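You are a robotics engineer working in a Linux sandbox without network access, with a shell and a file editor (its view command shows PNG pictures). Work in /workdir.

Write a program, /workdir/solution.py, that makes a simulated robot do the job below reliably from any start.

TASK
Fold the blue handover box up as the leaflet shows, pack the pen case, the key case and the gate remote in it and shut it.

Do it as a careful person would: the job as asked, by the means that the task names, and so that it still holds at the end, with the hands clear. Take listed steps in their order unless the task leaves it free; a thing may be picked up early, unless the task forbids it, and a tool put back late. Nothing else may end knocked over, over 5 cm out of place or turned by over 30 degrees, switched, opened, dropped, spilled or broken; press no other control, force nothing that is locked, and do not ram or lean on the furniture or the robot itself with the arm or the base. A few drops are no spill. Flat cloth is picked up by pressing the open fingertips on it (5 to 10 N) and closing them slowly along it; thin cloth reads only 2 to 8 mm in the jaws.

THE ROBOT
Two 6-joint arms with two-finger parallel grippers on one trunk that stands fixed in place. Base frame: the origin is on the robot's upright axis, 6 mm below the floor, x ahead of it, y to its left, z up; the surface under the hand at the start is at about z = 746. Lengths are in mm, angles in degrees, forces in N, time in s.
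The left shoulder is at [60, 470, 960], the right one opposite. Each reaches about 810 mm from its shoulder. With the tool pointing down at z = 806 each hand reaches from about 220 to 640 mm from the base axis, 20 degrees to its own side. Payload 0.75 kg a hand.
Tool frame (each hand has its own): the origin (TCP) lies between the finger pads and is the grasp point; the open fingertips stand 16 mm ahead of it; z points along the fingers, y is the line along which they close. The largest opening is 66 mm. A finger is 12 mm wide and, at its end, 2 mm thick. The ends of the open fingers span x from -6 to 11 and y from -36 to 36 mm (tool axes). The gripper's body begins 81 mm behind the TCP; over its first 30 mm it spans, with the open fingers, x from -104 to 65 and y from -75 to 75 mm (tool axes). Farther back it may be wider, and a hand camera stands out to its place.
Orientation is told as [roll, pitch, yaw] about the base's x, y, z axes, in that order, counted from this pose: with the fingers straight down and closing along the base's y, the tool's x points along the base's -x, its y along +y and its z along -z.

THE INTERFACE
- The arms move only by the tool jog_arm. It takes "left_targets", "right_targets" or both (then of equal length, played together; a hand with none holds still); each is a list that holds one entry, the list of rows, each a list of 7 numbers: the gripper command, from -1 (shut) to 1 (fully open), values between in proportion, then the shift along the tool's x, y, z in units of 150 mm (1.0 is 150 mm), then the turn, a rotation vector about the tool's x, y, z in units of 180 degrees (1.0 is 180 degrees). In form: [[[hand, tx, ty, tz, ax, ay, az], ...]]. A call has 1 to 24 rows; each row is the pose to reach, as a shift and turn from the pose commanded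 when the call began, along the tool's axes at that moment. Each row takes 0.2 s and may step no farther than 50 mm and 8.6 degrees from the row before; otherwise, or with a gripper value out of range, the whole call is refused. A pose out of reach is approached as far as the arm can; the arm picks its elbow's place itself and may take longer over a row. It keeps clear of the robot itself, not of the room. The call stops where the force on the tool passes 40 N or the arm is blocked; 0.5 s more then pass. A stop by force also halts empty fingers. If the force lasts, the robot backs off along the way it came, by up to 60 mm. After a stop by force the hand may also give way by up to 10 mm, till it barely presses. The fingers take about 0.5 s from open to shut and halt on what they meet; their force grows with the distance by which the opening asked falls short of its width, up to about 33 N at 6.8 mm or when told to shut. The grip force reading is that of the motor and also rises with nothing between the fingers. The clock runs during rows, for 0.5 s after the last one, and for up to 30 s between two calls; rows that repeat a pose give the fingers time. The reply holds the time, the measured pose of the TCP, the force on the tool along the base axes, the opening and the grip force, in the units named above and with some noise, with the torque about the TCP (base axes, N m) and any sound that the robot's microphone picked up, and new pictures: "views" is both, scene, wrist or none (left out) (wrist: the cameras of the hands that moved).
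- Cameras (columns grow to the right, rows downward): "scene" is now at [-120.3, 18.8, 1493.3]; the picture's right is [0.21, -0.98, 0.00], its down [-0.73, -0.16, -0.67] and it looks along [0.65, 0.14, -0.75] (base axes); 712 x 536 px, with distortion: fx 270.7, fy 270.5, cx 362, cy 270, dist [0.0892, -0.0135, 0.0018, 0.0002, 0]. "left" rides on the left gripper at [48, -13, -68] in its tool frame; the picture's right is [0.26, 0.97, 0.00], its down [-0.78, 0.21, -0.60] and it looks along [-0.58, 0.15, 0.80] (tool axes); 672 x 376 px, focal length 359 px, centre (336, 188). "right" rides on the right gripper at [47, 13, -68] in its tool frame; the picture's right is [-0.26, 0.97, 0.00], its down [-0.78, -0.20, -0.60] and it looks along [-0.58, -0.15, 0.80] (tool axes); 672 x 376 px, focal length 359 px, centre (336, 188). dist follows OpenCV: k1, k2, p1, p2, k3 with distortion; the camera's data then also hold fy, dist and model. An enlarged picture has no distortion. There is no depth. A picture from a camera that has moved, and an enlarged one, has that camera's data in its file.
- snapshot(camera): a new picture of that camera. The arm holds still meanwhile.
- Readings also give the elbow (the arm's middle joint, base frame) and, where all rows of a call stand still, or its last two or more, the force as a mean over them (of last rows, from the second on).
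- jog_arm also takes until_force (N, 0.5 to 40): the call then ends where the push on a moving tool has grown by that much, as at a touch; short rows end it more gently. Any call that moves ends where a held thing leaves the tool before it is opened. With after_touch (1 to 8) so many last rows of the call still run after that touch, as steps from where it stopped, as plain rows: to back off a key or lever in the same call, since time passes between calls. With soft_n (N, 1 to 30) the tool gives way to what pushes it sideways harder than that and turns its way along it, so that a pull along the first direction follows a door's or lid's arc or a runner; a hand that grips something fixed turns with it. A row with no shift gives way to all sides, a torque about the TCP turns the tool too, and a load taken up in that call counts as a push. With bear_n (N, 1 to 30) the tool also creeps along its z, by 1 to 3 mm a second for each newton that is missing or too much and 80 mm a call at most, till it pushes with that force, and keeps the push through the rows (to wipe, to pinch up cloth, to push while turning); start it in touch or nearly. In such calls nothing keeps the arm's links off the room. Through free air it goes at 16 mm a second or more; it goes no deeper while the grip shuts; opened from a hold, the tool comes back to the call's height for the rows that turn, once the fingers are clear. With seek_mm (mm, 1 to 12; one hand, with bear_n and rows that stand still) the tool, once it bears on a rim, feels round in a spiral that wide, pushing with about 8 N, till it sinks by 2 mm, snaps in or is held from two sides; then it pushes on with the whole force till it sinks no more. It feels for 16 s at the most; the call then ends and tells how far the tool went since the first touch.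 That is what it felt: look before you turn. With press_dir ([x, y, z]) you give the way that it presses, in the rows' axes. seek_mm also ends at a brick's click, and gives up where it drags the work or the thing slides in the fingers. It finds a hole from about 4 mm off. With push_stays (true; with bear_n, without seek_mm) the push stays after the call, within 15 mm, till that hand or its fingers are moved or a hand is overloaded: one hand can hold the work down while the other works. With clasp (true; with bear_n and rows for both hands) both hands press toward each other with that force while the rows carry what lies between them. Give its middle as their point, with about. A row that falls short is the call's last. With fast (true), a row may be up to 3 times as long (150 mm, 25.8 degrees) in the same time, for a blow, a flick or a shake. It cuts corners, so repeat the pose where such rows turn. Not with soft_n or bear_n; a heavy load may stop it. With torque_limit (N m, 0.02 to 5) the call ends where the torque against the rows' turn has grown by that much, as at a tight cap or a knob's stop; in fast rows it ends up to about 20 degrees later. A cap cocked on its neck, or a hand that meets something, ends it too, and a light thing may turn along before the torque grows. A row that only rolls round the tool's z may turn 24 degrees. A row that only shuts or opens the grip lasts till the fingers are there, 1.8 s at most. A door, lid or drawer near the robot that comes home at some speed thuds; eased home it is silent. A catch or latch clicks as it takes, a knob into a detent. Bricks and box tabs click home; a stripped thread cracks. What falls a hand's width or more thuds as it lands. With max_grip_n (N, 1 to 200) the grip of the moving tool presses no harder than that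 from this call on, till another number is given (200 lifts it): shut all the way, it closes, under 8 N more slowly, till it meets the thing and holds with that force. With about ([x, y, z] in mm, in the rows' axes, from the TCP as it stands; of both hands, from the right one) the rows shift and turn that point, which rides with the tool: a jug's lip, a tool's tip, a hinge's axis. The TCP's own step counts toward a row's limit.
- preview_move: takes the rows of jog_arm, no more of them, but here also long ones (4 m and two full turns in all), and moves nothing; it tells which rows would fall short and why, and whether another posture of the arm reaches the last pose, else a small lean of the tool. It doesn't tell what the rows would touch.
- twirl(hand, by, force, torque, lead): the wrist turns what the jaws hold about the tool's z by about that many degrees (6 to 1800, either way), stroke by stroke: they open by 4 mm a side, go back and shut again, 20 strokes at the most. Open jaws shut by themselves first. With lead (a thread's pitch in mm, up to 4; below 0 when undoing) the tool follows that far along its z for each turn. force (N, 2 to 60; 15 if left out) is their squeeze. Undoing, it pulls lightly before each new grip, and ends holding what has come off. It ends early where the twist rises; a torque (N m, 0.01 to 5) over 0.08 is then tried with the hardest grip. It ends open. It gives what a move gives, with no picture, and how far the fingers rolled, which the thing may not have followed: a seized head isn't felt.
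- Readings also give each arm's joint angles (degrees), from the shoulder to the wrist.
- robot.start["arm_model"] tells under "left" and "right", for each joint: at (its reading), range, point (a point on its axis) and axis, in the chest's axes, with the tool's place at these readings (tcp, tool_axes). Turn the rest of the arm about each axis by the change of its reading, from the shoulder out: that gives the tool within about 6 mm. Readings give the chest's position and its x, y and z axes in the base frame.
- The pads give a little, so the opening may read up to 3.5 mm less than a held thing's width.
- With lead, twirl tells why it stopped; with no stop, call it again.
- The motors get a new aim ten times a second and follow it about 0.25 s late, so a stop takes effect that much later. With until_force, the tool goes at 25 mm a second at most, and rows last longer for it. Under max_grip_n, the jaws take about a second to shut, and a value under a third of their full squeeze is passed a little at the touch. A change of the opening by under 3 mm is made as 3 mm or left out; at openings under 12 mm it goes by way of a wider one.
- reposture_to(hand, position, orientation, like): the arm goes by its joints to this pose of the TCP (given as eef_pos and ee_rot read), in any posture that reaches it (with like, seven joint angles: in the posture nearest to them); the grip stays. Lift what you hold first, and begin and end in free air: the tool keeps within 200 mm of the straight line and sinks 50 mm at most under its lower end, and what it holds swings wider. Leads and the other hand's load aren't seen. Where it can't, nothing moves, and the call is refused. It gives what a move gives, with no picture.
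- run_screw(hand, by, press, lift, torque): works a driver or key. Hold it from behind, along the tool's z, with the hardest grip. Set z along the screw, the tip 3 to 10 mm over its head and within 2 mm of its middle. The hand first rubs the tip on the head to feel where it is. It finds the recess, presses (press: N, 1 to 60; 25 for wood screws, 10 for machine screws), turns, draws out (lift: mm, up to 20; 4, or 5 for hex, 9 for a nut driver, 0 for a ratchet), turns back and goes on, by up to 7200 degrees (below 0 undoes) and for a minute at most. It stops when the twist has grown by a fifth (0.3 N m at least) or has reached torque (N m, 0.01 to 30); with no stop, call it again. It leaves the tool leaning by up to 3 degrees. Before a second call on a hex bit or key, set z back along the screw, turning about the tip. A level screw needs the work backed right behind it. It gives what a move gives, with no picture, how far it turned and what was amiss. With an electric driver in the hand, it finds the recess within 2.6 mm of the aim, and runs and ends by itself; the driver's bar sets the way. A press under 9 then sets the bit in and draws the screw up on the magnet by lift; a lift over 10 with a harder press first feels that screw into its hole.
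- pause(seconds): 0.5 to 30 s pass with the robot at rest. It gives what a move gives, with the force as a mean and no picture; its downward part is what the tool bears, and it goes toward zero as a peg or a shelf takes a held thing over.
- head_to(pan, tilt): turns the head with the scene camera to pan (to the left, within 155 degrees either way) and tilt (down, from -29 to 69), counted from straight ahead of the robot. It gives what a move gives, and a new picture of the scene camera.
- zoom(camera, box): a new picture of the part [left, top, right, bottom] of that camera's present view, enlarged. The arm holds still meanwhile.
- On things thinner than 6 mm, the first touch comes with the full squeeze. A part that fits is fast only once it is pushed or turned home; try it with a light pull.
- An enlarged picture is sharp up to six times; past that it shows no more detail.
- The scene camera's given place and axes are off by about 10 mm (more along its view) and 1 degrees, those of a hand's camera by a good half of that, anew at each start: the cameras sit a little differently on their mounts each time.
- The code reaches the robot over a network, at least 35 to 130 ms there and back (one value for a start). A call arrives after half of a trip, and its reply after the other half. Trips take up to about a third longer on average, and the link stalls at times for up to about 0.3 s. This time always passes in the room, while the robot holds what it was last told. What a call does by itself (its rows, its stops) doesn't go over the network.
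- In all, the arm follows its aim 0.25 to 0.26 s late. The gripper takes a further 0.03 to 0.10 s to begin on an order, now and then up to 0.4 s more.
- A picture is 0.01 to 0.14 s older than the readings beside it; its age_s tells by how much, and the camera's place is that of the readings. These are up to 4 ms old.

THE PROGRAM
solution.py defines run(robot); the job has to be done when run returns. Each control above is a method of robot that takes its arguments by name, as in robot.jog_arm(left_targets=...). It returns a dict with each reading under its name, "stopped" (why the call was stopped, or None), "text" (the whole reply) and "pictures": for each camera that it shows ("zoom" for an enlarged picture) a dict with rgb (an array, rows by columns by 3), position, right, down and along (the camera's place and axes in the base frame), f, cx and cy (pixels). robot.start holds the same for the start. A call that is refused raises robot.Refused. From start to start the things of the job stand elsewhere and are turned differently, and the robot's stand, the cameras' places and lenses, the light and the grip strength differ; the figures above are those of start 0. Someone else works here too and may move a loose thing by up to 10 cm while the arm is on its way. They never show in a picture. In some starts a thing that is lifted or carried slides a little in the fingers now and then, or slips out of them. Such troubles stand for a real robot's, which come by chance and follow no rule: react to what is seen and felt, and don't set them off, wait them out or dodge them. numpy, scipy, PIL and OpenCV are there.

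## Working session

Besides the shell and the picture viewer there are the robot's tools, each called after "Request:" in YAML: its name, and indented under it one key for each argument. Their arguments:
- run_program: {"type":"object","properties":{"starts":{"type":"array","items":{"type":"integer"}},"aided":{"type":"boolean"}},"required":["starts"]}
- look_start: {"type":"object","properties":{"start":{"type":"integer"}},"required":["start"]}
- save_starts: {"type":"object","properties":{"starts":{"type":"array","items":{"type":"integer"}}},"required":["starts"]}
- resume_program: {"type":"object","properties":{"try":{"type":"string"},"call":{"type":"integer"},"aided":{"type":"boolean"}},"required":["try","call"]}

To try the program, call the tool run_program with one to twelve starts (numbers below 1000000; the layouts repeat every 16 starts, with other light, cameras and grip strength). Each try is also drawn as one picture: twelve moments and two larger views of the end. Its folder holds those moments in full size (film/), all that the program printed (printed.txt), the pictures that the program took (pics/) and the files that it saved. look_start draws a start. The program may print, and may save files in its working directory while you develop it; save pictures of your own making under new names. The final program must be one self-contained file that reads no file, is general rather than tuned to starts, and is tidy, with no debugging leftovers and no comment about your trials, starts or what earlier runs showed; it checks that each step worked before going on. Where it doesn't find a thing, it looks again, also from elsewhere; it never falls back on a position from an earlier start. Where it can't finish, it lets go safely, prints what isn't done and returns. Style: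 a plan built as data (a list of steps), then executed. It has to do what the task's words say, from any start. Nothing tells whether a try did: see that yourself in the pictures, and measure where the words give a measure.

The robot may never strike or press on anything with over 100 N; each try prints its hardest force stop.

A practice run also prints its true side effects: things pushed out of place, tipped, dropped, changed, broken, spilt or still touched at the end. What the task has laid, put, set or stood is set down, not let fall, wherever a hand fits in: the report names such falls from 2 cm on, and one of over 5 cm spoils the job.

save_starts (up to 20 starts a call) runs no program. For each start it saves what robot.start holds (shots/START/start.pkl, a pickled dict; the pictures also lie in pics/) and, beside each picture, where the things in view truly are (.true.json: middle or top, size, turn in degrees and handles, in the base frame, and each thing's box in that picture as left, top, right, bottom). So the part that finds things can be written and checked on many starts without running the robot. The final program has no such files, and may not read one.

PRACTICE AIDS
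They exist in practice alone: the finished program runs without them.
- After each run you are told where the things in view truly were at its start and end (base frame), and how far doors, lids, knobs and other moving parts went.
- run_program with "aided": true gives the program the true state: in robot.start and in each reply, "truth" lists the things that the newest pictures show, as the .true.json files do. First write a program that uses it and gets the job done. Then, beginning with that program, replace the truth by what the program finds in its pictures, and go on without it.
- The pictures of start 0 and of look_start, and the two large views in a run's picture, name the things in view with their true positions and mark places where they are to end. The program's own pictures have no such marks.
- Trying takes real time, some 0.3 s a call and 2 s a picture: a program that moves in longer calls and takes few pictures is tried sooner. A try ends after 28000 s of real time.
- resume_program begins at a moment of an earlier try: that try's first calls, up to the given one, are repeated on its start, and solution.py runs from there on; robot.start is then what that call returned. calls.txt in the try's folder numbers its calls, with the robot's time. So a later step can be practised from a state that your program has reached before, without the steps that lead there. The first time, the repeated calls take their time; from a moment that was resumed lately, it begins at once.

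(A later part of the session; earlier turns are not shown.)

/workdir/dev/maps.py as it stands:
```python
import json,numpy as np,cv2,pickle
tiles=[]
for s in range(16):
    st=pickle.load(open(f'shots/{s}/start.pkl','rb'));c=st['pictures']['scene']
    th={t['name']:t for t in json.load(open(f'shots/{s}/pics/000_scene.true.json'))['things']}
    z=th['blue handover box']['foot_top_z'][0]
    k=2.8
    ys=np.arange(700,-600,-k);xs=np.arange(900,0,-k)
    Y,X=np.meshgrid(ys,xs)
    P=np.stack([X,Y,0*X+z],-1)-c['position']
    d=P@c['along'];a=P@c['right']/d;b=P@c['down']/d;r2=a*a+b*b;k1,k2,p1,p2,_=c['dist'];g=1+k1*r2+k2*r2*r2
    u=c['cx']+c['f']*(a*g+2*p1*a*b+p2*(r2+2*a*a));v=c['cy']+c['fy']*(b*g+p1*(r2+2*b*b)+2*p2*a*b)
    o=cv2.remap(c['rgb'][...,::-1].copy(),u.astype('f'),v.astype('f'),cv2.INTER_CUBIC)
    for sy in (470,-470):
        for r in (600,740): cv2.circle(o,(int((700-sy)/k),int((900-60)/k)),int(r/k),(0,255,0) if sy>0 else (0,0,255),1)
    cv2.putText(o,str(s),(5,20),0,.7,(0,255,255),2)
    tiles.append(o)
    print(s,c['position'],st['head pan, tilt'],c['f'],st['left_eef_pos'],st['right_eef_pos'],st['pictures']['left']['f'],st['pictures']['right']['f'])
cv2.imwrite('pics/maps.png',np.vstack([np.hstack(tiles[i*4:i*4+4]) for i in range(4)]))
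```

View /workdir/pics/maps.png

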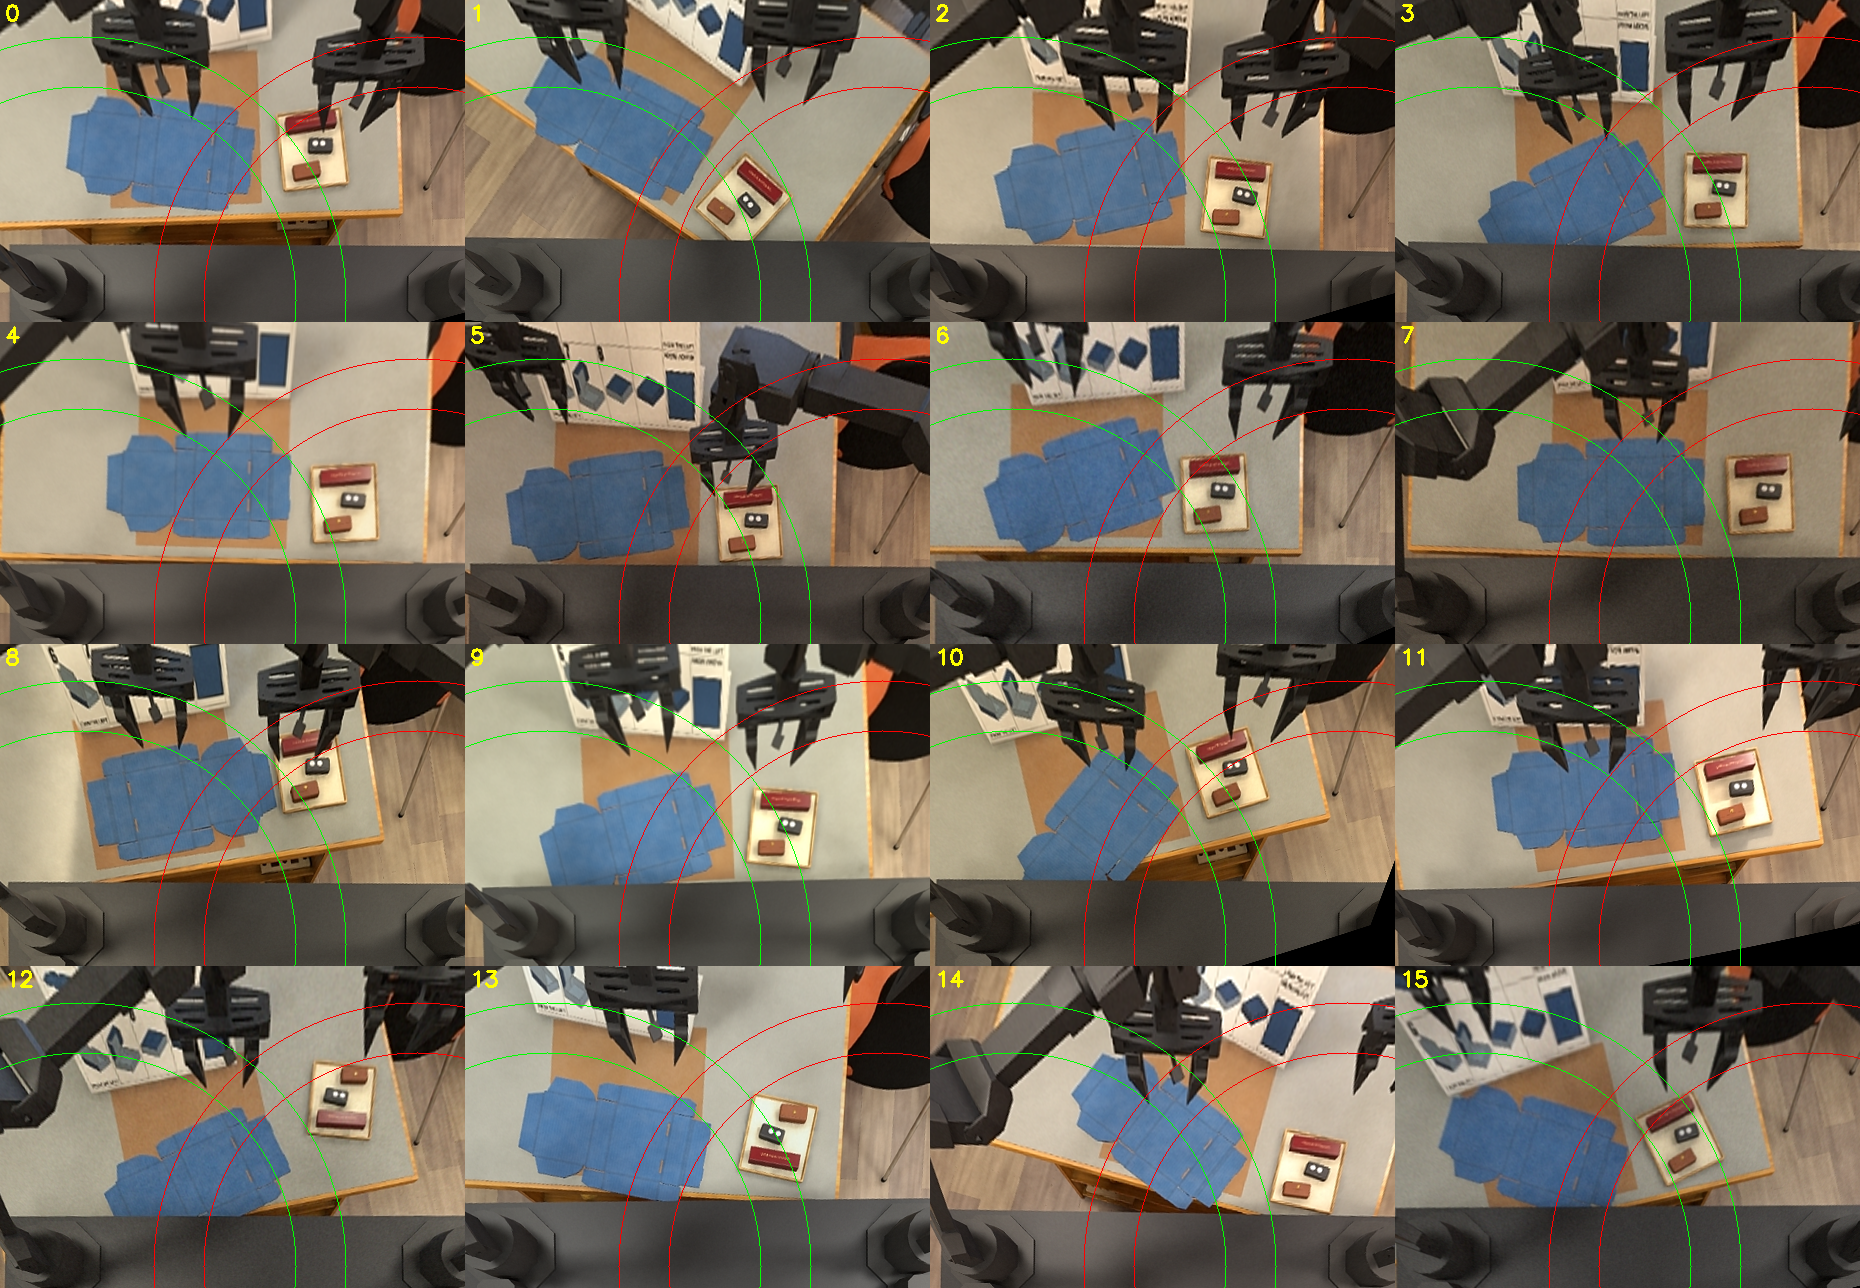

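```bash
cd /workdir
cat > solution.py <<'E'
import numpy as np, os, time, sys
from scipy.spatial.transform import Rotation as Ro
def run(robot):
    print(os.getcwd(), os.path.exists('/workdir/dev/maps.py'))
    def show(r,tag=''):
        print('==',tag); print('\n'.join(l for l in r['text'].split('\n') if not l.startswith(('right','chest','head'))), '| stopped',r['stopped'], [k for k in r if not k.startswith(('left_','right_'))])
    r=robot.preview_move(left_targets=[[[1,0,0,0.5,0,0,0],[1,-4,0,0.5,0,0,0]]]);show(r,'preview')
    t=time.time()
    r=robot.reposture_to(hand='left',position=[463,194,800],orientation=[0,0,0]);show(r,'rep');print(time.time()-t)
    r=robot.jog_arm(left_targets=[[[-1,0,0,0,0,0,0]]*3],views='both');show(r,'shut');print(time.time()-t)
    r=robot.zoom(camera='scene',box=[290,210,410,300]);print(time.time()-t)
    r=robot.jog_arm(left_targets=[[[-1,0,0,k*5/150,0,0,0] for k in range(1,13)]],until_force=6,views='wrist');show(r,'touch');print(time.time()-t)
    r=robot.preview_move(left_targets=[[[-1,0,0,0,0,0,0]]]);show(r,'preview')
    r=robot.jog_arm(left_targets=[[[-1,0,0,0,0,0,0]]*3]);show(r,'still')
    for k in range(8):
        r=robot.jog_arm(left_targets=[[[-1,0,0,3/150,0,0,0]]]);print(r['left_eef_pos'],r['left_ee_rot'],r['left_contact_force'],r['stopped'],time.time()-t)
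    r=robot.zoom(camera='scene',box=[320,255,380,300])
    for k in range(12):
        r=robot.jog_arm(left_targets=[[[-1,0,0,-3/150,0,0,0]]]);print(r['left_eef_pos'],r['left_ee_rot'],r['left_contact_force'],r['stopped'])
    r=robot.jog_arm(left_targets=[[[-1,0,0,0,0,0,0]]*8],bear_n=5);show(r,'bear')
    r=robot.jog_arm(left_targets=[[[-1,0,0,0,0,0,0]]*3]);show(r,'still')
    r=robot.jog_arm(left_targets=[[[-1,0,0,0,0,0,0]]*3+[[-1,-k*3/150,0,0,0,0,0] for k in range(1,11)]],bear_n=5,views='both');show(r,'drag');print(r['truth'][0])
E
```

```text
(no output)
```

Request:
run_program:
  starts: [0]
  aided: true

```text
start 0: the program ran to its end; ended at 31 s after 31 calls; force stops 0; side effects: keybox is still touched; picture: runs/003_start0/film.png
truly, at the start (base frame, mm): blue handover box middle [463.0, 194.0, 748.0], turned -6.0 degrees; pen case middle [538.0, -149.0, 761.0], turned -81.0 degrees; blue handover box inside top [464.0, 196.0, 749.0], turned -6.0 degrees; key case middle [408.0, -139.0, 761.0], turned -78.0 degrees; gate remote middle [477.0, -176.0, 760.0], turned -90.0 degrees; blue handover box left front ear middle [333.0, 103.0, 748.0], turned to -0.0 degrees (shut 90.0, open 0.0); blue handover box left side middle [344.0, 207.0, 748.0], turned to 0.0 degrees (shut 90.0, open 0.0); handover goods tray middle [475.0, -156.0, 751.0], turned -83.0 degrees; blue handover box front wall middle [452.0, 90.0, 748.0], turned to -0.0 degrees (shut 90.0, open 0.0); blue handover box wall top middle [449.0, 61.0, 748.0], turned to -0.0 degrees (shut 90.0, open 0.0); blue handover box left back ear middle [356.0, 311.0, 748.0], turned to 0.0 degrees (shut 90.0, open 0.0); blue handover box inner wall middle [446.0, 33.0,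 748.0], turned to -0.0 degrees (shut 90.0, open 0.0); blue handover box back wall middle [475.0, 298.0, 748.0], turned to -0.0 degrees (shut 90.0, open 0.0); blue handover box right front ear middle [571.0, 77.0, 748.0], turned to -0.0 degrees (shut 90.0, open 0.0); blue handover box right side middle [582.0, 181.0, 748.0], turned to 0.0 degrees (shut 90.0, open 0.0); blue handover box left lid wing middle [377.0, 412.0, 748.0], turned to 0.0 degrees (shut 90.0, open 0.0)
truly, at the end (base frame, mm): blue handover box middle [486.0, 188.0, 748.0], turned -5.0 degrees; pen case middle [538.0, -149.0, 761.0], turned -81.0 degrees; blue handover box inside top [486.0, 189.0, 749.0], turned -5.0 degrees; key case middle [408.0, -139.0, 761.0], turned -78.0 degrees; gate remote middle [477.0, -176.0, 760.0], turned -90.0 degrees; blue handover box front wall middle [476.0, 83.0, 748.0], turned to 0.0 degrees (shut 90.0, open 0.0); blue handover box back wall middle [496.0, 292.0, 748.0], turned to -0.0 degrees (shut 90.0, open 0.0); blue handover box right side middle [605.0, 177.0, 748.0], turned to 0.0 degrees (shut 90.0, open 0.0); blue handover box left side middle [367.0, 199.0, 748.0], turned to 0.0 degrees (shut 90.0, open 0.0); blue handover box wall top middle [474.0, 55.0, 748.0], turned to -0.0 degrees (shut 90.0, open 0.0); blue handover box right back ear middle [615.0, 280.0, 748.0], turned to 0.0 degrees (shut 90.0, open 0.0); blue handover box right front ear middle [595.0, 72.0, 748.0], turned to 0.0 degrees (shut 90.0, open 0.0); blue handover box left back ear middle [377.0, 303.0, 748.0], turned to 0.0 degrees (shut 90.0, open 0.0); blue handover box left front ear middle [357.0, 95.0, 748.0], turned to 0.0 degrees (shut 90.0, open 0.0); blue handover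 box inner wall middle [471.0, 26.0, 748.0], turned to -0.0 degrees (shut 90.0, open 0.0); blue handover box lid middle [505.0, 391.0, 748.0], turned to -0.0 degrees (shut 90.0, open 0.0)
truly, parts that move: blue handover box left front ear turns from 90 (shut) to 0 (open) degrees: -0 at the start, -0 to -0 on the way, 0 at the end; blue handover box left side turns from 90 (shut) to 0 (open) degrees: 0 at the start, 0 to 0 on the way, 0 at the end; blue handover box front wall turns from 90 (shut) to 0 (open) degrees: -0 at the start, -0 to -0 on the way, 0 at the end; blue handover box wall top turns from 90 (shut) to 0 (open) degrees: -0 at the start, -0 to -0 on the way, -0 at the end; blue handover box left back ear turns from 90 (shut) to 0 (open) degrees: 0 at the start, 0 to 0 on the way, 0 at the end; blue handover box inner wall turns from 90 (shut) to 0 (open) degrees: -0 at the start, -0 to -0 on the way, -0 at the end; blue handover box back wall turns from 90 (shut) to 0 (open) degrees: -0 at the start, -0 to -0 on the way, -0 at the end; blue handover box right front ear turns from 90 (shut) to 0 (open) degrees: -0 at the start, -0 to -0 on the way, 0 at the end
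1] [-9.2, 5.3, 29.6] None
[465.9, 192.2, 766.1] [-0.7, -1.1, 0.1] [-8.1, 4.9, 24.2] None
[465.9, 192.2, 766.2] [-0.7, -1.1, 0.1] [-5.2, 2.9, 19.5] None
[465.8, 192.2, 766.2] [-0.7, -1.1, 0.1] [-2.8, 2.2, 15.2] None
[465.7, 192.2, 766.3] [-0.7, -1.0, 0.1] [-1.9, 0.7, 8.7] None
[464.9, 192.8, 766.4] [-0.5, -0.8, 0.1] [0.5, -0.4, 2.6] None
[463.9, 193.6, 766.1] [-0.3, -0.5, 0.1] [3.1, -3.1, 3.3] None
[462.2, 194.6, 766.1] [0.0, -0.1, 0.1] [1.8, -0.9, -1.0] None
[461.8, 194.9, 766.1] [0.1, 0.1, 0.1] [4.5, -3.4, -1.9] None
[460.2, 195.9, 765.9] [0.4, 0.5, 0.1] [3.6, -1.8, -2.8] None
[459.1, 196.9, 766.1] [0.6, 0.9, 0.1] [2.7, -2.1, -3.1] None
[458.8, 196.8, 768.6] [0.6, 0.9, 0.1] [4.6, -3.3, -3.8] None
== bear
clock: 26.1
left_eef_pos: [462.9, 194.2, 766.2]
left_ee_rot: [-0.2, -0.3, 0.1]
left_contact_force: [-3.2, 2.7, 13.7]
left_mean force: [0.6, -0.34, 3.04]
left_torque: [0.08, 0.34, 0.01]
left_opening: 0.0
left_finger_force: 25.0
left_joint angles: [34.4, 42.0, 0.0, 84.2, 0.0, 53.4, 34.4]
left_elbow: [262.0, 331.9, 1143.0]
left joints allow a turn about the tool's z of: [210.0, -140.0] | stopped None ['stopped', 'text', 'clock', "left joints allow a turn about the tool's z of", 'chest position', 'chest axes', 'head pan, tilt', 'truth', 'pictures']
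== still
clock: 27.3
left_eef_pos: [463.0, 194.2, 766.2]
left_ee_rot: [-0.2, -0.4, 0.1]
left_contact_force: [-3.6, 2.4, 12.1]
left_mean force: [-3.65, 3.14, 12.88]
left_torque: [0.14, 0.29, 0.01]
left_opening: 0.0
left_finger_force: 24.3
left_joint angles: [34.4, 42.0, 0.0, 84.2, 0.0, 53.4, 34.4]
left_elbow: [262.0, 331.9, 1143.0]
left joints allow a turn about the tool's z of: [210.0, -140.0] | stopped None ['stopped', 'text', 'clock', "left joints allow a turn about the tool's z of", 'chest position', 'chest axes', 'head pan, tilt', 'truth', 'pictures']
== drag
clock: 30.5
left_eef_pos: [487.9, 189.4, 766.0]
left_ee_rot: [-0.2, -0.2, -0.3]
left_contact_force: [-7.3, 2.7, 6.9]
left_torque: [-0.05, -0.08, -0.01]
left_opening: 0.0
left_finger_force: 24.9
left_joint angles: [33.2, 45.9, 0.0, 76.3, 0.1, 57.5, 32.8]
left_elbow: [275.1, 329.0, 1126.0]
left joints allow a turn about the tool's z of: [200.0, -140.0] | stopped None ['stopped', 'text', 'clock', "left joints allow a turn about the tool's z of", 'chest position', 'chest axes', 'head pan, tilt', 'truth', 'pictures']
{'name': 'blue handover box', 'centre': [486.0, 188.0, 748.0], 'size': [188.0, 158.0, 3.0], 'yaw': -5.0, 'tilt': 0, 'foot_top_z': [746.0, 749.0]}
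```

```bash
cd /workdir; cat $(ls -d runs/* | tail -1)/printed.txt; ls $(ls -d runs/* | tail -1)/pics/*.png
```

```text
/workdir/runs/003_start0 True
== preview
left hand would fall short: row 2 (row 2: the arm is stretched; short by 387.0 mm and 0.0 degrees; no clear posture reaches the last pose from here) | stopped None ['stopped', 'text', 'left hand would fall short', 'truth', 'pictures']
== rep
clock: 1.5
left_eef_pos: [460.7, 195.7, 796.8]
left_ee_rot: [0.4, 0.5, 0.2]
left_contact_force: [-0.2, 0.3, 2.3]
left_torque: [0.05, 0.13, 0.03]
left_opening: 66.0
left_finger_force: 0.0
left_joint angles: [34.4, 38.7, 0.0, 83.6, 0.0, 58.3, 34.5]
left_elbow: [253.0, 337.9, 1157.0] | stopped None ['stopped', 'text', 'clock', 'chest position', 'chest axes', 'head pan, tilt', 'truth', 'pictures']
0.79386305809021
== shut
clock: 3.4
left_eef_pos: [460.5, 195.8, 796.1]
left_ee_rot: [0.3, 0.5, 0.2]
left_contact_force: [0.0, -0.5, 1.4]
left_mean force: [-0.04, 0.16, 1.79]
left_torque: [0.06, 0.15, 0.01]
left_opening: 0.0
left_finger_force: 24.3
left_joint angles: [34.4, 38.8, 0.0, 83.6, 0.0, 58.2, 34.5]
left_elbow: [253.2, 337.8, 1156.2]
left joints allow a turn about the tool's z of: [210.0, -140.0] | stopped None ['stopped', 'text', 'clock', "left joints allow a turn about the tool's z of", 'chest position', 'chest axes', 'head pan, tilt', 'truth', 'pictures']
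2.3329262733459473
2.798095941543579
== touch
clock: 5.9
left_eef_pos: [461.2, 195.3, 766.2]
left_ee_rot: [0.2, 0.3, 0.1]
left_contact_force: [0.4, -0.4, 5.0]
left_torque: [0.0, 0.06, 0.01]
left_opening: 0.0
left_finger_force: 24.8
left_joint angles: [34.4, 42.1, 0.0, 84.1, 0.0, 54.2, 34.5]
left_elbow: [262.1, 332.1, 1143.3]
left joints allow a turn about the tool's z of: [210.0, -140.0]
stopped in row 9 (left hand): the force on the tool changed by as much as was asked; the commanded pose now lies on the row's line, as far along as the tool got | stopped stopped in row 9 (left hand): the force on the tool changed by as much as was asked; the commanded pose now lies on the row's line, as far along as the tool got ['stopped', 'text', 'clock', "left joints allow a turn about the tool's z of", 'chest position', 'chest axes', 'head pan, tilt', 'stopped in row 9 (left hand)', 'truth', 'pictures']
4.9548280239105225
== preview
every row is in reach | stopped None ['stopped', 'text', 'every row is in reach', 'truth', 'pictures']
== still
clock: 7.2
left_eef_pos: [461.2, 195.3, 766.2]
left_ee_rot: [0.2, 0.3, 0.2]
left_contact_force: [0.7, -0.8, 5.3]
left_mean force: [1.05, -0.45, 5.18]
left_torque: [0.03, 0.11, 0.01]
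left_opening: 0.0
left_finger_force: 24.6
left_joint angles: [34.4, 42.1, 0.0, 84.1, 0.0, 54.2, 34.5]
left_elbow: [262.1, 332.1, 1143.3]
left joints allow a turn about the tool's z of: [210.0, -140.0] | stopped None ['stopped', 'text', 'clock', "left joints allow a turn about the tool's z of", 'chest position', 'chest axes', 'head pan, tilt', 'truth', 'pictures']
[461.2, 195.3, 766.2] [0.2, 0.3, 0.2] [0.0, 0.8, 5.6] None 7.420211553573608
[462.2, 194.6, 766.3] [0.0, -0.1, 0.1] [0.7, -0.5, 4.3] None 8.640279769897461
[462.9, 194.2, 766.2] [-0.1, -0.2, 0.1] [-2.1, 1.6, 10.4] None 10.084754705429077
[463.3, 193.9, 766.1] [-0.2, -0.4, 0.1] [-5.2, 2.3, 14.6] None 11.310521125793457
[464.0, 193.7, 766.1] [-0.3, -0.5, 0.1] [-5.2, 4.8, 20.8] None 12.410136222839355
[464.8, 193.1, 766.1] [-0.5, -0.7, 0.1] [-6.5, 6.2, 24.1] None 13.479276895523071
[465.2, 192.7, 766.1] [-0.6, -0.9, 0.1] [-9.3, 7.5, 27.6] None 14.518123388290405
[465.8, 192.3, 766.1] [-0.7, -1.1, 0.1] [-12.1, 7.7, 31.4] None 15.548887252807617
[465.9, 192.2, 766.1] [-0.7, -1.1, 0.1] [-9.2, 5.3, 29.6] None
[465.9, 192.2, 766.1] [-0.7, -1.1, 0.1] [-8.1, 4.9, 24.2] None
[465.9, 192.2, 766.2] [-0.7, -1.1, 0.1] [-5.2, 2.9, 19.5] None
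[465.8, 192.2, 766.2] [-0.7, -1.1, 0.1] [-2.8, 2.2, 15.2] None
[465.7, 192.2, 766.3] [-0.7, -1.0, 0.1] [-1.9, 0.7, 8.7] None
[464.9, 192.8, 766.4] [-0.5, -0.8, 0.1] [0.5, -0.4, 2.6] None
[463.9, 193.6, 766.1] [-0.3, -0.5, 0.1] [3.1, -3.1, 3.3] None
[462.2, 194.6, 766.1] [0.0, -0.1, 0.1] [1.8, -0.9, -1.0] None
[461.8, 194.9, 766.1] [0.1, 0.1, 0.1] [4.5, -3.4, -1.9] None
[460.2, 195.9, 765.9] [0.4, 0.5, 0.1] [3.6, -1.8, -2.8] None
[459.1, 196.9, 766.1] [0.6, 0.9, 0.1] [2.7, -2.1, -3.1] None
[458.8, 196.8, 768.6] [0.6, 0.9, 0.1] [4.6, -3.3, -3.8] None
== bear
clock: 26.1
left_eef_pos: [462.9, 194.2, 766.2]
left_ee_rot: [-0.2, -0.3, 0.1]
left_contact_force: [-3.2, 2.7, 13.7]
left_mean force: [0.6, -0.34, 3.04]
left_torque: [0.08, 0.34, 0.01]
left_opening: 0.0
left_finger_force: 25.0
left_joint angles: [34.4, 42.0, 0.0, 84.2, 0.0, 53.4, 34.4]
left_elbow: [262.0, 331.9, 1143.0]
left joints allow a turn about the tool's z of: [210.0, -140.0] | stopped None ['stopped', 'text', 'clock', "left joints allow a turn about the tool's z of", 'chest position', 'chest axes', 'head pan, tilt', 'truth', 'pictures']
== still
clock: 27.3
left_eef_pos: [463.0, 194.2, 766.2]
left_ee_rot: [-0.2, -0.4, 0.1]
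left_contact_force: [-3.6, 2.4, 12.1]
left_mean force: [-3.65, 3.14, 12.88]
left_torque: [0.14, 0.29, 0.01]
left_opening: 0.0
left_finger_force: 24.3
left_joint angles: [34.4, 42.0, 0.0, 84.2, 0.0, 53.4, 34.4]
left_elbow: [262.0, 331.9, 1143.0]
left joints allow a turn about the tool's z of: [210.0, -140.0] | stopped None ['stopped', 'text', 'clock', "left joints allow a turn about the tool's z of", 'chest position', 'chest axes', 'head pan, tilt', 'truth', 'pictures']
== drag
clock: 30.5
left_eef_pos: [487.9, 189.4, 766.0]
left_ee_rot: [-0.2, -0.2, -0.3]
left_contact_force: [-7.3, 2.7, 6.9]
left_torque: [-0.05, -0.08, -0.01]
left_opening: 0.0
left_finger_force: 24.9
left_joint angles: [33.2, 45.9, 0.0, 76.3, 0.1, 57.5, 32.8]
left_elbow: [275.1, 329.0, 1126.0]
left joints allow a turn about the tool's z of: [200.0, -140.0] | stopped None ['stopped', 'text', 'clock', "left joints allow a turn about the tool's z of", 'chest position', 'chest axes', 'head pan, tilt', 'truth', 'pictures']
{'name': 'blue handover box', 'centre': [486.0, 188.0, 748.0], 'size': [188.0, 158.0, 3.0], 'yaw': -5.0, 'tilt': 0, 'foot_top_z': [746.0, 749.0]}
runs/003_start0/pics/000_left.png
runs/003_start0/pics/000_right.png
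runs/003_start0/pics/000_scene.png
runs/003_start0/pics/003_left.png
runs/003_start0/pics/003_scene.png
runs/003_start0/pics/004_zoom.png
runs/003_start0/pics/005_left.png
runs/003_start0/pics/018_zoom.png
runs/003_start0/pics/035_left.png
runs/003_start0/pics/035_scene.png
```

```bash
cd /workdir; cat > dev/mont.py <<'E'
import sys,glob,os
from PIL import Image,ImageDraw
# usage: mont.py out cols width files...
out,cols,w=sys.argv[1],int(sys.argv[2]),int(sys.argv[3]);fs=sys.argv[4:]
ims=[]
for f in fs:
    im=Image.open(f).convert('RGB');im=im.resize((w,int(im.height*w/im.width)),Image.LANCZOS);ImageDraw.Draw(im).text((3,3),os.path.basename(f),fill=(255,255,0));ims.append(im)
rows=[ims[i:i+cols] for i in range(0,len(ims),cols)]
W=Image.new('RGB',(cols*w,sum(max(i.height for i in r) for r in rows)));y=0
for r in rows:
    for k,i in enumerate(r):W.paste(i,(k*w,y))
    y+=max(i.height for i in r)
W.save(out)
E
P=runs/003_start0/pics; python3 dev/mont.py pics/m.png 2 712 $P/004_zoom.png $P/018_zoom.png $P/003_left.png $P/005_left.png shots/0/pics/000_left.png shots/0/pics/000_right.png
```

```text
(no output)
```

View /workdir/pics/m.png

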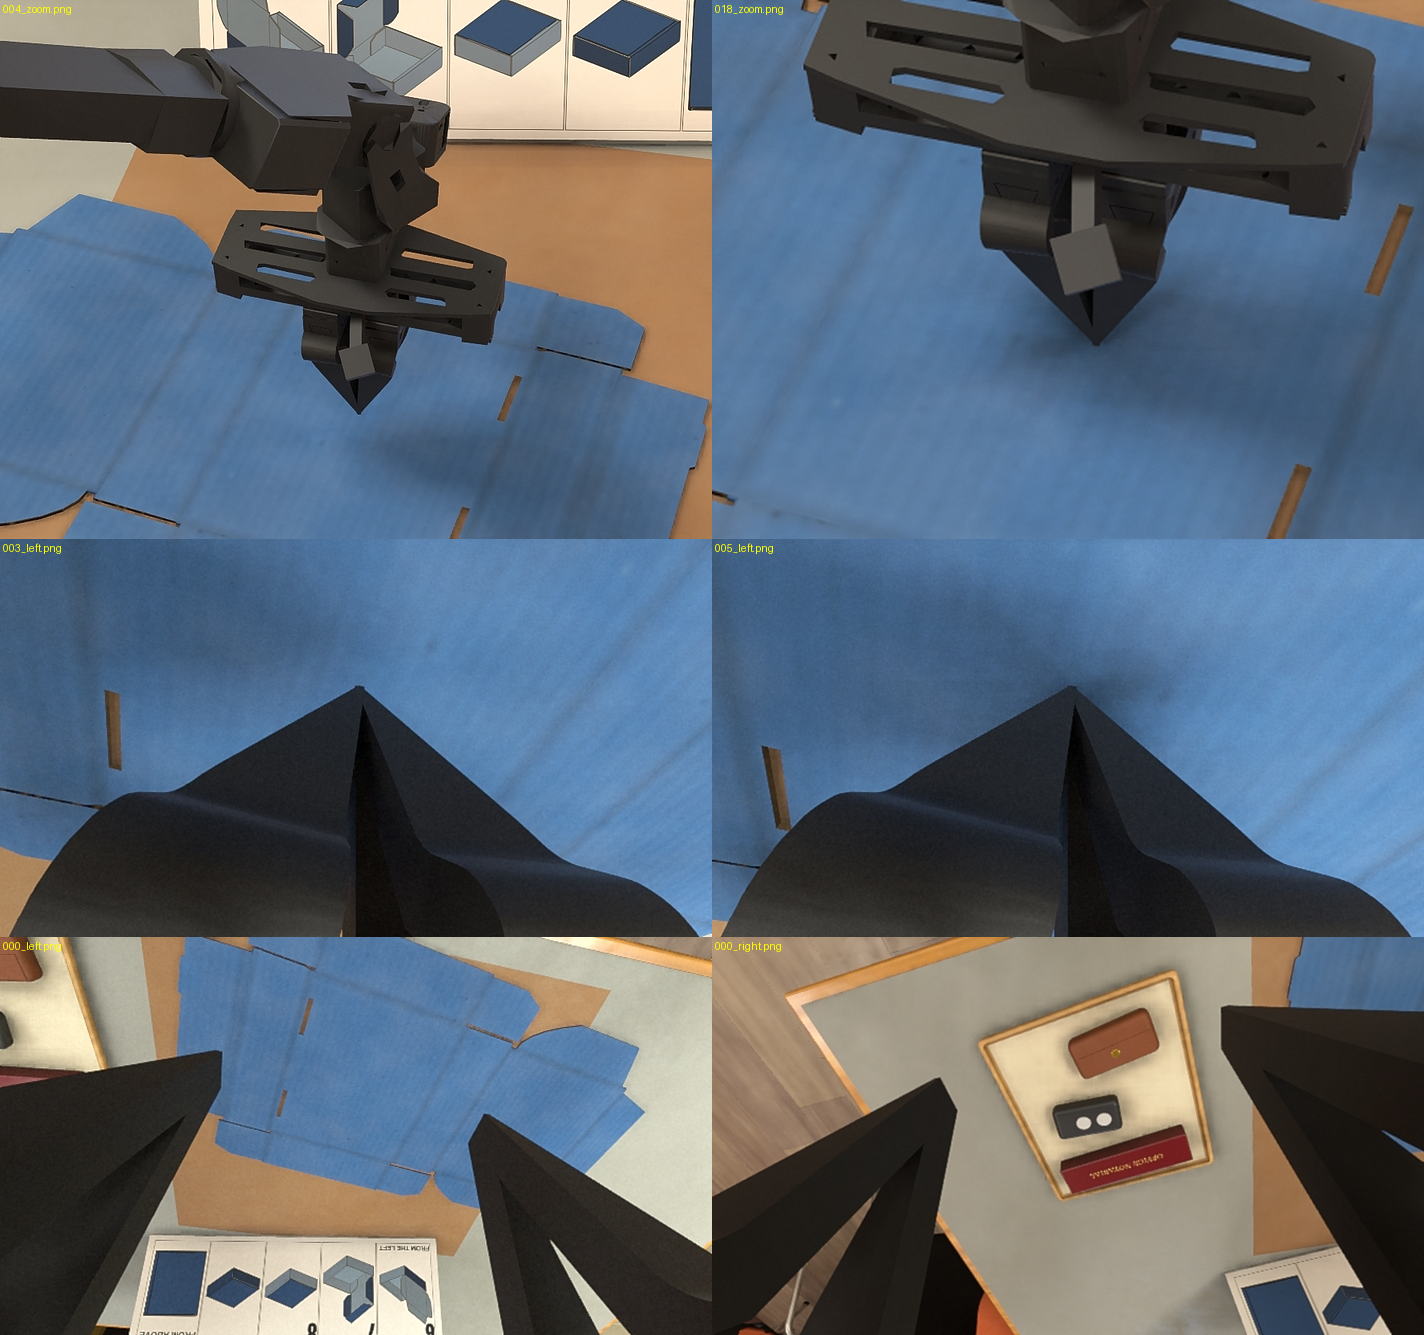

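```bash
cd /workdir
cat > dev/lib0.py <<'E'
import numpy as np
from scipy.spatial.transform import Rotation as Ro
R0=np.diag([-1.,1,-1])
def rot(axis,deg):
    a=np.array(axis,float);return Ro.from_rotvec(a/np.linalg.norm(a)*np.radians(deg)).as_matrix()
def rpy2R(r): return Ro.from_euler('xyz',r,degrees=True).as_matrix()@R0
def R2rpy(R): return Ro.from_matrix(R@R0.T).as_euler('xyz',degrees=True)
def axes(z,y):
    z=np.array(z,float);z/=np.linalg.norm(z);y=np.array(y,float);y=y-z*(y@z);y/=np.linalg.norm(y);return np.stack([np.cross(y,z),y,z],1)
SHORT={'left side':'L','right side':'R','left front ear':'LF','right front ear':'RF','left back ear':'LB','right back ear':'RB','front wall':'F','wall top':'T','inner wall':'I','back wall':'B','lid':'lid','lid flap':'flap','left lid wing':'LW','right lid wing':'RW'}
def tr(r):
    o=[]
    for t in r.get('truth',[]):
        n=t['name'].replace('blue handover box ','')
        if n in SHORT:o.append(f"{SHORT[n]}={t['now']:.0f}")
        if t['name']=='blue handover box':o.append(f"box{t['centre']} yaw{t['yaw']} tilt{t['tilt']}")
    return ' '.join(o)
class Arm:
    def __init__(s,robot,side):
        s.robot,s.side=robot,side;s.r=robot.start
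        s.p=np.array(s.r[side+'_eef_pos']);s.R=rpy2R(s.r[side+'_ee_rot']);s.w=s.r[side+'_opening']
    def meas(s): return np.array(s.r[s.side+'_eef_pos']),rpy2R(s.r[s.side+'_ee_rot'])
    def rep(s,p,R):
        s.r=s.robot.reposture_to(hand=s.side,position=list(map(float,p)),orientation=list(map(float,R2rpy(R))));s.p,s.R=np.array(p,float),R
    def path(s,pts,step=30,dang=8,**kw):
        rows=[];p,R,w=s.p,s.R,s.w
        for p1,R1,w1 in pts:
            p1=np.array(p1,float);rv=Ro.from_matrix(R.T@R1).as_rotvec()
            n=max(1,int(np.ceil(max(np.linalg.norm(p1-p)/step,np.degrees(np.linalg.norm(rv))/dang))))
            rows+=[(p+(p1-p)*k/n,R@Ro.from_rotvec(rv*k/n).as_matrix(),w+(w1-w)*k/n) for k in range(1,n+1)]
            p,R,w=p1,R1,w1
        views=kw.pop('views',None)
        for i in range(0,len(rows),24):
            ch=rows[i:i+24]
            rr=[[float(w/33-1),*map(float,s.R.T@(p-s.p)/150),*map(float,Ro.from_matrix(s.R.T@R).as_rotvec()/np.pi)] for p,R,w in ch]
            if views and i+24>=len(rows):kw['views']=views
            s.r=s.robot.jog_arm(**{s.side+'_targets':[rr]},**kw)
            if s.r['stopped']:
                print('STOP',s.r['stopped'][:90]);m=s.meas()[0];d=ch[-1][0]-s.p;s.p=s.p+d*((m-s.p)@d)/max(d@d,1e-9);return s.r
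            s.p,s.R,s.w=ch[-1]
        return s.r
    def go(s,p,R=None,w=None,**kw): return s.path([(p,s.R if R is None else R,s.w if w is None else w)],**kw)
    def log(s,tag=''):
        r=s.r;print(tag,'cmd',s.p.round(1),'at',r[s.side+'_eef_pos'],r[s.side+'_ee_rot'],'F',r[s.side+'_contact_force'],'w',r[s.side+'_opening'],r[s.side+'_finger_force'],tr(r),*[l for l in r['text'].split('\n') if 'sound' in l or 'heard' in l])
def zoom_at(robot,P,half,cam=None):
    c=cam or robot.start['pictures']['scene'];d=np.array(P)-c['position'];z=d@c['along'];a=d@c['right']/z;b=d@c['down']/z
    r2=a*a+b*b;g=1+c['dist'][0]*r2+c['dist'][1]*r2*r2;u=c['cx']+c['f']*a*g;v=c['cy']+c['f']*b*g;h=half*c['f']/z
    return robot.zoom(camera='scene',box=[int(u-h),int(v-h*.75),int(u+h),int(v+h*.75)])
E
cat > solution.py <<'E'
import sys;sys.path.insert(0,'/workdir/dev')
from lib0 import *
def run(robot):
    L=Arm(robot,'left');c=robot.start['pictures']['scene']
    P=np.array([280,60,1000.]);v=P-c['position'];v/=np.linalg.norm(v)
    dn=np.array([0,0,-1.]);dn-=v*(dn@v);dn/=np.linalg.norm(dn);side=np.cross(v,dn)
    for y,w in ((side,66),(side,0),(v,0)):
        R=axes(dn,y);L.go(P+dn*40,R,w);L.go(L.p);L.log();zoom_at(robot,P-dn*30,150)
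    C=np.array([399,16,742.])
    R=axes([0,0,-1],[1,0,0])
    A=np.array([0,33,16.])
    tipA=C+[-94+8,0,0]
    L.go(tipA+[0,0,25]-R@A,R,66,views='wrist');L.log('above');zoom_at(robot,tipA,120)
    R1=rot([0,1,0],-2.5)@R
    L.go(tipA+[0,0,-9]-R1@A,R1,66,step=5,views='wrist');L.log('down');zoom_at(robot,tipA,120)
    L.path([(L.p,L.R,0)]*2,max_grip_n=3,views='wrist');L.log('squeeze')
    w=L.r['left_opening'];A2=np.array([0,w/2,16]);T=L.p+L.R@A2
    for a in (5,10,20,30,45):
        R2=rot([0,1,0],a)@R
        L.go(T-R2@A2,R2,0,dang=3,views='wrist');L.log(f'roll{a}')
    zoom_at(robot,tipA,120)
    L.go(L.p,L.R,66);L.go(L.p+[0,0,80],views='both');L.log('off')
E
```

```text
(no output)
```

Request:
run_program:
  starts: [7]
  aided: true

```text
start 7: the program ran to its end; ended at 28 s after 22 calls; force stops 0; side effects: none; picture: runs/004_start7/film.png
truly, at the start (base frame, mm): blue handover box middle [399.0, 16.0, 740.0], turned 0.0 degrees; pen case middle [455.0, -321.0, 754.0], turned -85.0 degrees; blue handover box inside top [399.0, 17.0, 742.0], turned 0.0 degrees; key case middle [326.0, -301.0, 754.0], turned -82.0 degrees; gate remote middle [392.0, -343.0, 753.0], turned -94.0 degrees; blue handover box left side middle [279.0, 15.0, 740.0], turned to 0.0 degrees (shut 90.0, open 0.0); blue handover box front wall middle [400.0, -89.0, 740.0], turned to -0.0 degrees (shut 90.0, open 0.0); blue handover box left front ear middle [280.0, -90.0, 740.0], turned to -0.0 degrees (shut 90.0, open 0.0); blue handover box wall top middle [400.0, -118.0, 740.0], turned to -0.0 degrees (shut 90.0, open 0.0); handover goods tray middle [391.0, -323.0, 744.0], turned -87.0 degrees; blue handover box back wall middle [398.0, 120.0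, 740.0], turned to -0.0 degrees (shut 90.0, open 0.0); blue handover box left back ear middle [278.0, 119.0, 740.0], turned to 0.0 degrees (shut 90.0, open 0.0); blue handover box inner wall middle [400.0, -147.0, 740.0], turned to -0.0 degrees (shut 90.0, open 0.0); blue handover box right side middle [518.0, 17.0, 740.0], turned to 0.0 degrees (shut 90.0, open 0.0); blue handover box right front ear middle [519.0, -88.0, 740.0], turned to -0.0 degrees (shut 90.0, open 0.0); blue handover box right back ear middle [517.0, 121.0, 740.0], turned to 0.0 degrees (shut 90.0, open 0.0)
truly, at the end (base frame, mm): blue handover box middle [402.0, 11.0, 740.0], turned -1.0 degrees; pen case middle [455.0, -321.0, 754.0], turned -85.0 degrees; key case middle [326.0, -301.0, 754.0], turned -82.0 degrees; gate remote middle [392.0, -343.0, 753.0], turned -94.0 degrees; blue handover box left side middle [282.0, 12.0, 740.0], turned to 0.0 degrees (shut 90.0, open 0.0); blue handover box left back ear middle [283.0, 116.0, 740.0], turned to 0.4 degrees (shut 90.0, open 0.0); blue handover box left front ear middle [281.0, -93.0, 740.0], turned to 0.1 degrees (shut 90.0, open 0.0); blue handover box back wall middle [403.0, 116.0, 740.0], turned to 0.0 degrees (shut 90.0, open 0.0); blue handover box front wall middle [401.0, -94.0, 740.0], turned to 0.0 degrees (shut 90.0, open 0.0); blue handover box wall top middle [400.0, -123.0, 740.0], turned to -0.0 degrees (shut 90.0, open 0.0); blue handover box inner wall middle [400.0, -151.0, 740.0], turned to 0.0 degrees (shut 90.0, open 0.0); blue handover box left lid wing middle [295.0, 219.0, 740.0], turned to 0.0 degrees (shut 90.0, open 0.0); blue handover box lid middle [404.0, 215.0, 740.0], turned to -0.0 degrees (shut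 90.0, open 0.0); blue handover box right side middle [521.0, 10.0, 740.0], turned to 0.0 degrees (shut 90.0, open 0.0); handover goods tray middle [391.0, -323.0, 744.0], turned -87.0 degrees; blue handover box right back ear middle [522.0, 114.0, 740.0], turned to 0.0 degrees (shut 90.0, open 0.0)
truly, parts that move: blue handover box left side turns from 90 (shut) to 0 (open) degrees: 0 at the start, 0 to 0 on the way, 0 at the end; blue handover box front wall turns from 90 (shut) to 0 (open) degrees: -0 at the start, -0 to -0 on the way, 0 at the end; blue handover box left front ear turns from 90 (shut) to 0 (open) degrees: -0 at the start, -0 to 0.1 on the way, 0.1 at the end; blue handover box wall top turns from 90 (shut) to 0 (open) degrees: -0 at the start, -0 to -0 on the way, -0 at the end; blue handover box back wall turns from 90 (shut) to 0 (open) degrees: -0 at the start, -0 to -0 on the way, 0 at the end; blue handover box left back ear turns from 90 (shut) to 0 (open) degrees: 0 at the start, 0 to 0.4 on the way, 0.4 at the end; blue handover box inner wall turns from 90 (shut) to 0 (open) degrees: -0 at the start, -0 to -0 on the way, 0 at the end; blue handover box right side turns from 90 (shut) to 0 (open) degrees: 0 at the start, 0 to 0 on the way, 0 at the end
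 cmd [250.2  54.9 973.8] at [251.3, 53.2, 967.0] [0.9, 49.1, 10.5] F [5.3, -6.4, -1.2] w 66.0 0.0 box[399.0, 16.0, 740.0] yaw0.0 tilt0 L=0 LB=0 LF=-0 B=-0 LW=0 F=-0 lid=0 T=-0 I=-0 R=0
 cmd [250.2  54.9 973.8] at [250.8, 53.8, 967.5] [1.1, 49.3, 10.5] F [3.3, -3.0, -1.6] w 0.0 18.7 box[399.0, 16.0, 740.0] yaw0.0 tilt0 L=0 LB=0 LF=-0 B=-0 LW=0 F=-0 lid=0 T=-0 I=-0 R=0
 cmd [250.2  54.9 973.8] at [250.0, 54.5, 967.4] [-49.5, 0.8, -80.1] F [2.5, -3.6, -2.2] w 0.0 18.8 box[399.0, 16.0, 740.0] yaw0.0 tilt0 L=0 LB=0 LF=-0 B=-0 LW=0 F=-0 lid=0 T=-0 I=-0 R=0
above cmd [280.  16. 783.] at [280.7, 12.7, 791.4] [0.1, -0.7, -90.1] F [0.1, -1.4, 1.6] w 65.8 0.0 box[399.0, 16.0, 740.0] yaw0.0 tilt0 L=0 LF=-0 LB=0 F=-0 B=-0 T=-0 I=-0 LW=0 R=0 lid=0
down cmd [279.3  16.  747.5] at [282.4, 14.4, 756.8] [2.7, -0.4, -90.0] F [-1.1, 2.6, 9.5] w 65.5 0.0 box[399.0, 16.0, 740.0] yaw0.0 tilt0 L=0 LF=-0 LB=0 F=-0 B=-0 T=-0 I=-0 LW=0 R=0 lid=0 RF=-0
squeeze cmd [279.3  16.  747.5] at [276.9, 13.5, 756.1] [2.5, -0.1, -91.1] F [-3.2, 6.0, 15.3] w 53.5 2.1 box[399.0, 16.0, 740.0] yaw0.0 tilt0 L=0 LF=-0 LB=0 F=-0 B=-0 T=-0 I=-0 LW=0 R=0 lid=0
roll5 cmd [281.5  16.  751. ] at [281.1, 12.4, 758.2] [-4.2, -0.9, -90.7] F [-0.5, -0.7, 5.2] w 39.4 0.1 box[397.0, 16.0, 740.0] yaw0.0 tilt0 L=-0 LF=0 LB=0 F=0 B=0 T=0 I=0 LW=0 R=-0 lid=-0 RF=0
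roll10 cmd [283.2  16.  753.1] at [284.8, 13.6, 760.4] [-9.4, -0.9, -90.1] F [-2.2, 5.0, 3.7] w 24.7 0.3 box[394.0, 17.0, 740.0] yaw0.0 tilt0 L=-0 LF=0 LB=0 F=0 B=0 T=0 I=0 LW=0 R=0 lid=-0 RF=0
roll20 cmd [287.1  16.  756.9] at [287.6, 15.6, 761.2] [-19.5, 0.0, -89.9] F [-4.0, 6.4, 1.3] w 0.0 17.4 box[391.0, 17.0, 740.0] yaw-1.0 tilt0 L=-0 LF=0 LB=0 F=0 B=-0 T=0 I=0 LW=0 R=0 lid=0 RF=0
roll30 cmd [291.6  16.  760. ] at [292.0, 15.1, 764.0] [-29.5, -0.2, -90.1] F [-5.4, 7.0, 1.6] w 0.0 17.1 box[391.0, 17.0, 740.0] yaw-1.0 tilt0 L=-0 LF=0 LB=0 F=0 B=-0 T=0 I=0 LW=0 R=0 lid=0 RF=0
roll45 cmd [299.2  16.  763. ] at [297.2, 15.3, 766.5] [-42.5, -0.1, -90.0] F [-5.3, 7.0, 2.4] w 0.0 17.0 box[391.0, 17.0, 740.0] yaw-1.0 tilt0 L=-0 LF=0 LB=0 F=0 B=-0 T=0 I=0 LW=0 R=0 lid=0 RF=0
off cmd [299.2  16.  843. ] at [295.3, 18.4, 831.1] [-43.4, 0.8, -89.8] F [3.9, -6.1, -3.8] w 65.8 0.1 box[402.0, 11.0, 740.0] yaw-1.0 tilt0 L=0 LB=0 LF=0 B=0 F=0 T=-0 I=0 LW=0 lid=-0 R=0 RB=0
```

```bash
cd /workdir; D=$(ls -d runs/* | tail -1); head -7 $D/printed.txt; python3 dev/mont.py pics/m.png 3 660 $(ls $D/pics/*.png | grep -v 000_ | head -15)
```

```text
 cmd [250.2  54.9 973.8] at [251.3, 53.2, 967.0] [0.9, 49.1, 10.5] F [5.3, -6.4, -1.2] w 66.0 0.0 box[399.0, 16.0, 740.0] yaw0.0 tilt0 L=0 LB=0 LF=-0 B=-0 LW=0 F=-0 lid=0 T=-0 I=-0 R=0
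 cmd [250.2  54.9 973.8] at [250.8, 53.8, 967.5] [1.1, 49.3, 10.5] F [3.3, -3.0, -1.6] w 0.0 18.7 box[399.0, 16.0, 740.0] yaw0.0 tilt0 L=0 LB=0 LF=-0 B=-0 LW=0 F=-0 lid=0 T=-0 I=-0 R=0
 cmd [250.2  54.9 973.8] at [250.0, 54.5, 967.4] [-49.5, 0.8, -80.1] F [2.5, -3.6, -2.2] w 0.0 18.8 box[399.0, 16.0, 740.0] yaw0.0 tilt0 L=0 LB=0 LF=-0 B=-0 LW=0 F=-0 lid=0 T=-0 I=-0 R=0
above cmd [280.  16. 783.] at [280.7, 12.7, 791.4] [0.1, -0.7, -90.1] F [0.1, -1.4, 1.6] w 65.8 0.0 box[399.0, 16.0, 740.0] yaw0.0 tilt0 L=0 LF=-0 LB=0 F=-0 B=-0 T=-0 I=-0 LW=0 R=0 lid=0
down cmd [279.3  16.  747.5] at [282.4, 14.4, 756.8] [2.7, -0.4, -90.0] F [-1.1, 2.6, 9.5] w 65.5 0.0 box[399.0, 16.0, 740.0] yaw0.0 tilt0 L=0 LF=-0 LB=0 F=-0 B=-0 T=-0 I=-0 LW=0 R=0 lid=0 RF=-0
squeeze cmd [279.3  16.  747.5] at [276.9, 13.5, 756.1] [2.5, -0.1, -91.1] F [-3.2, 6.0, 15.3] w 53.5 2.1 box[399.0, 16.0, 740.0] yaw0.0 tilt0 L=0 LF=-0 LB=0 F=-0 B=-0 T=-0 I=-0 LW=0 R=0 lid=0
roll5 cmd [281.5  16.  751. ] at [281.1, 12.4, 758.2] [-4.2, -0.9, -90.7] F [-0.5, -0.7, 5.2] w 39.4 0.1 box[397.0, 16.0, 740.0] yaw0.0 tilt0 L=-0 LF=0 LB=0 F=0 B=0 T=0 I=0 LW=0 R=-0 lid=-0 RF=0
```

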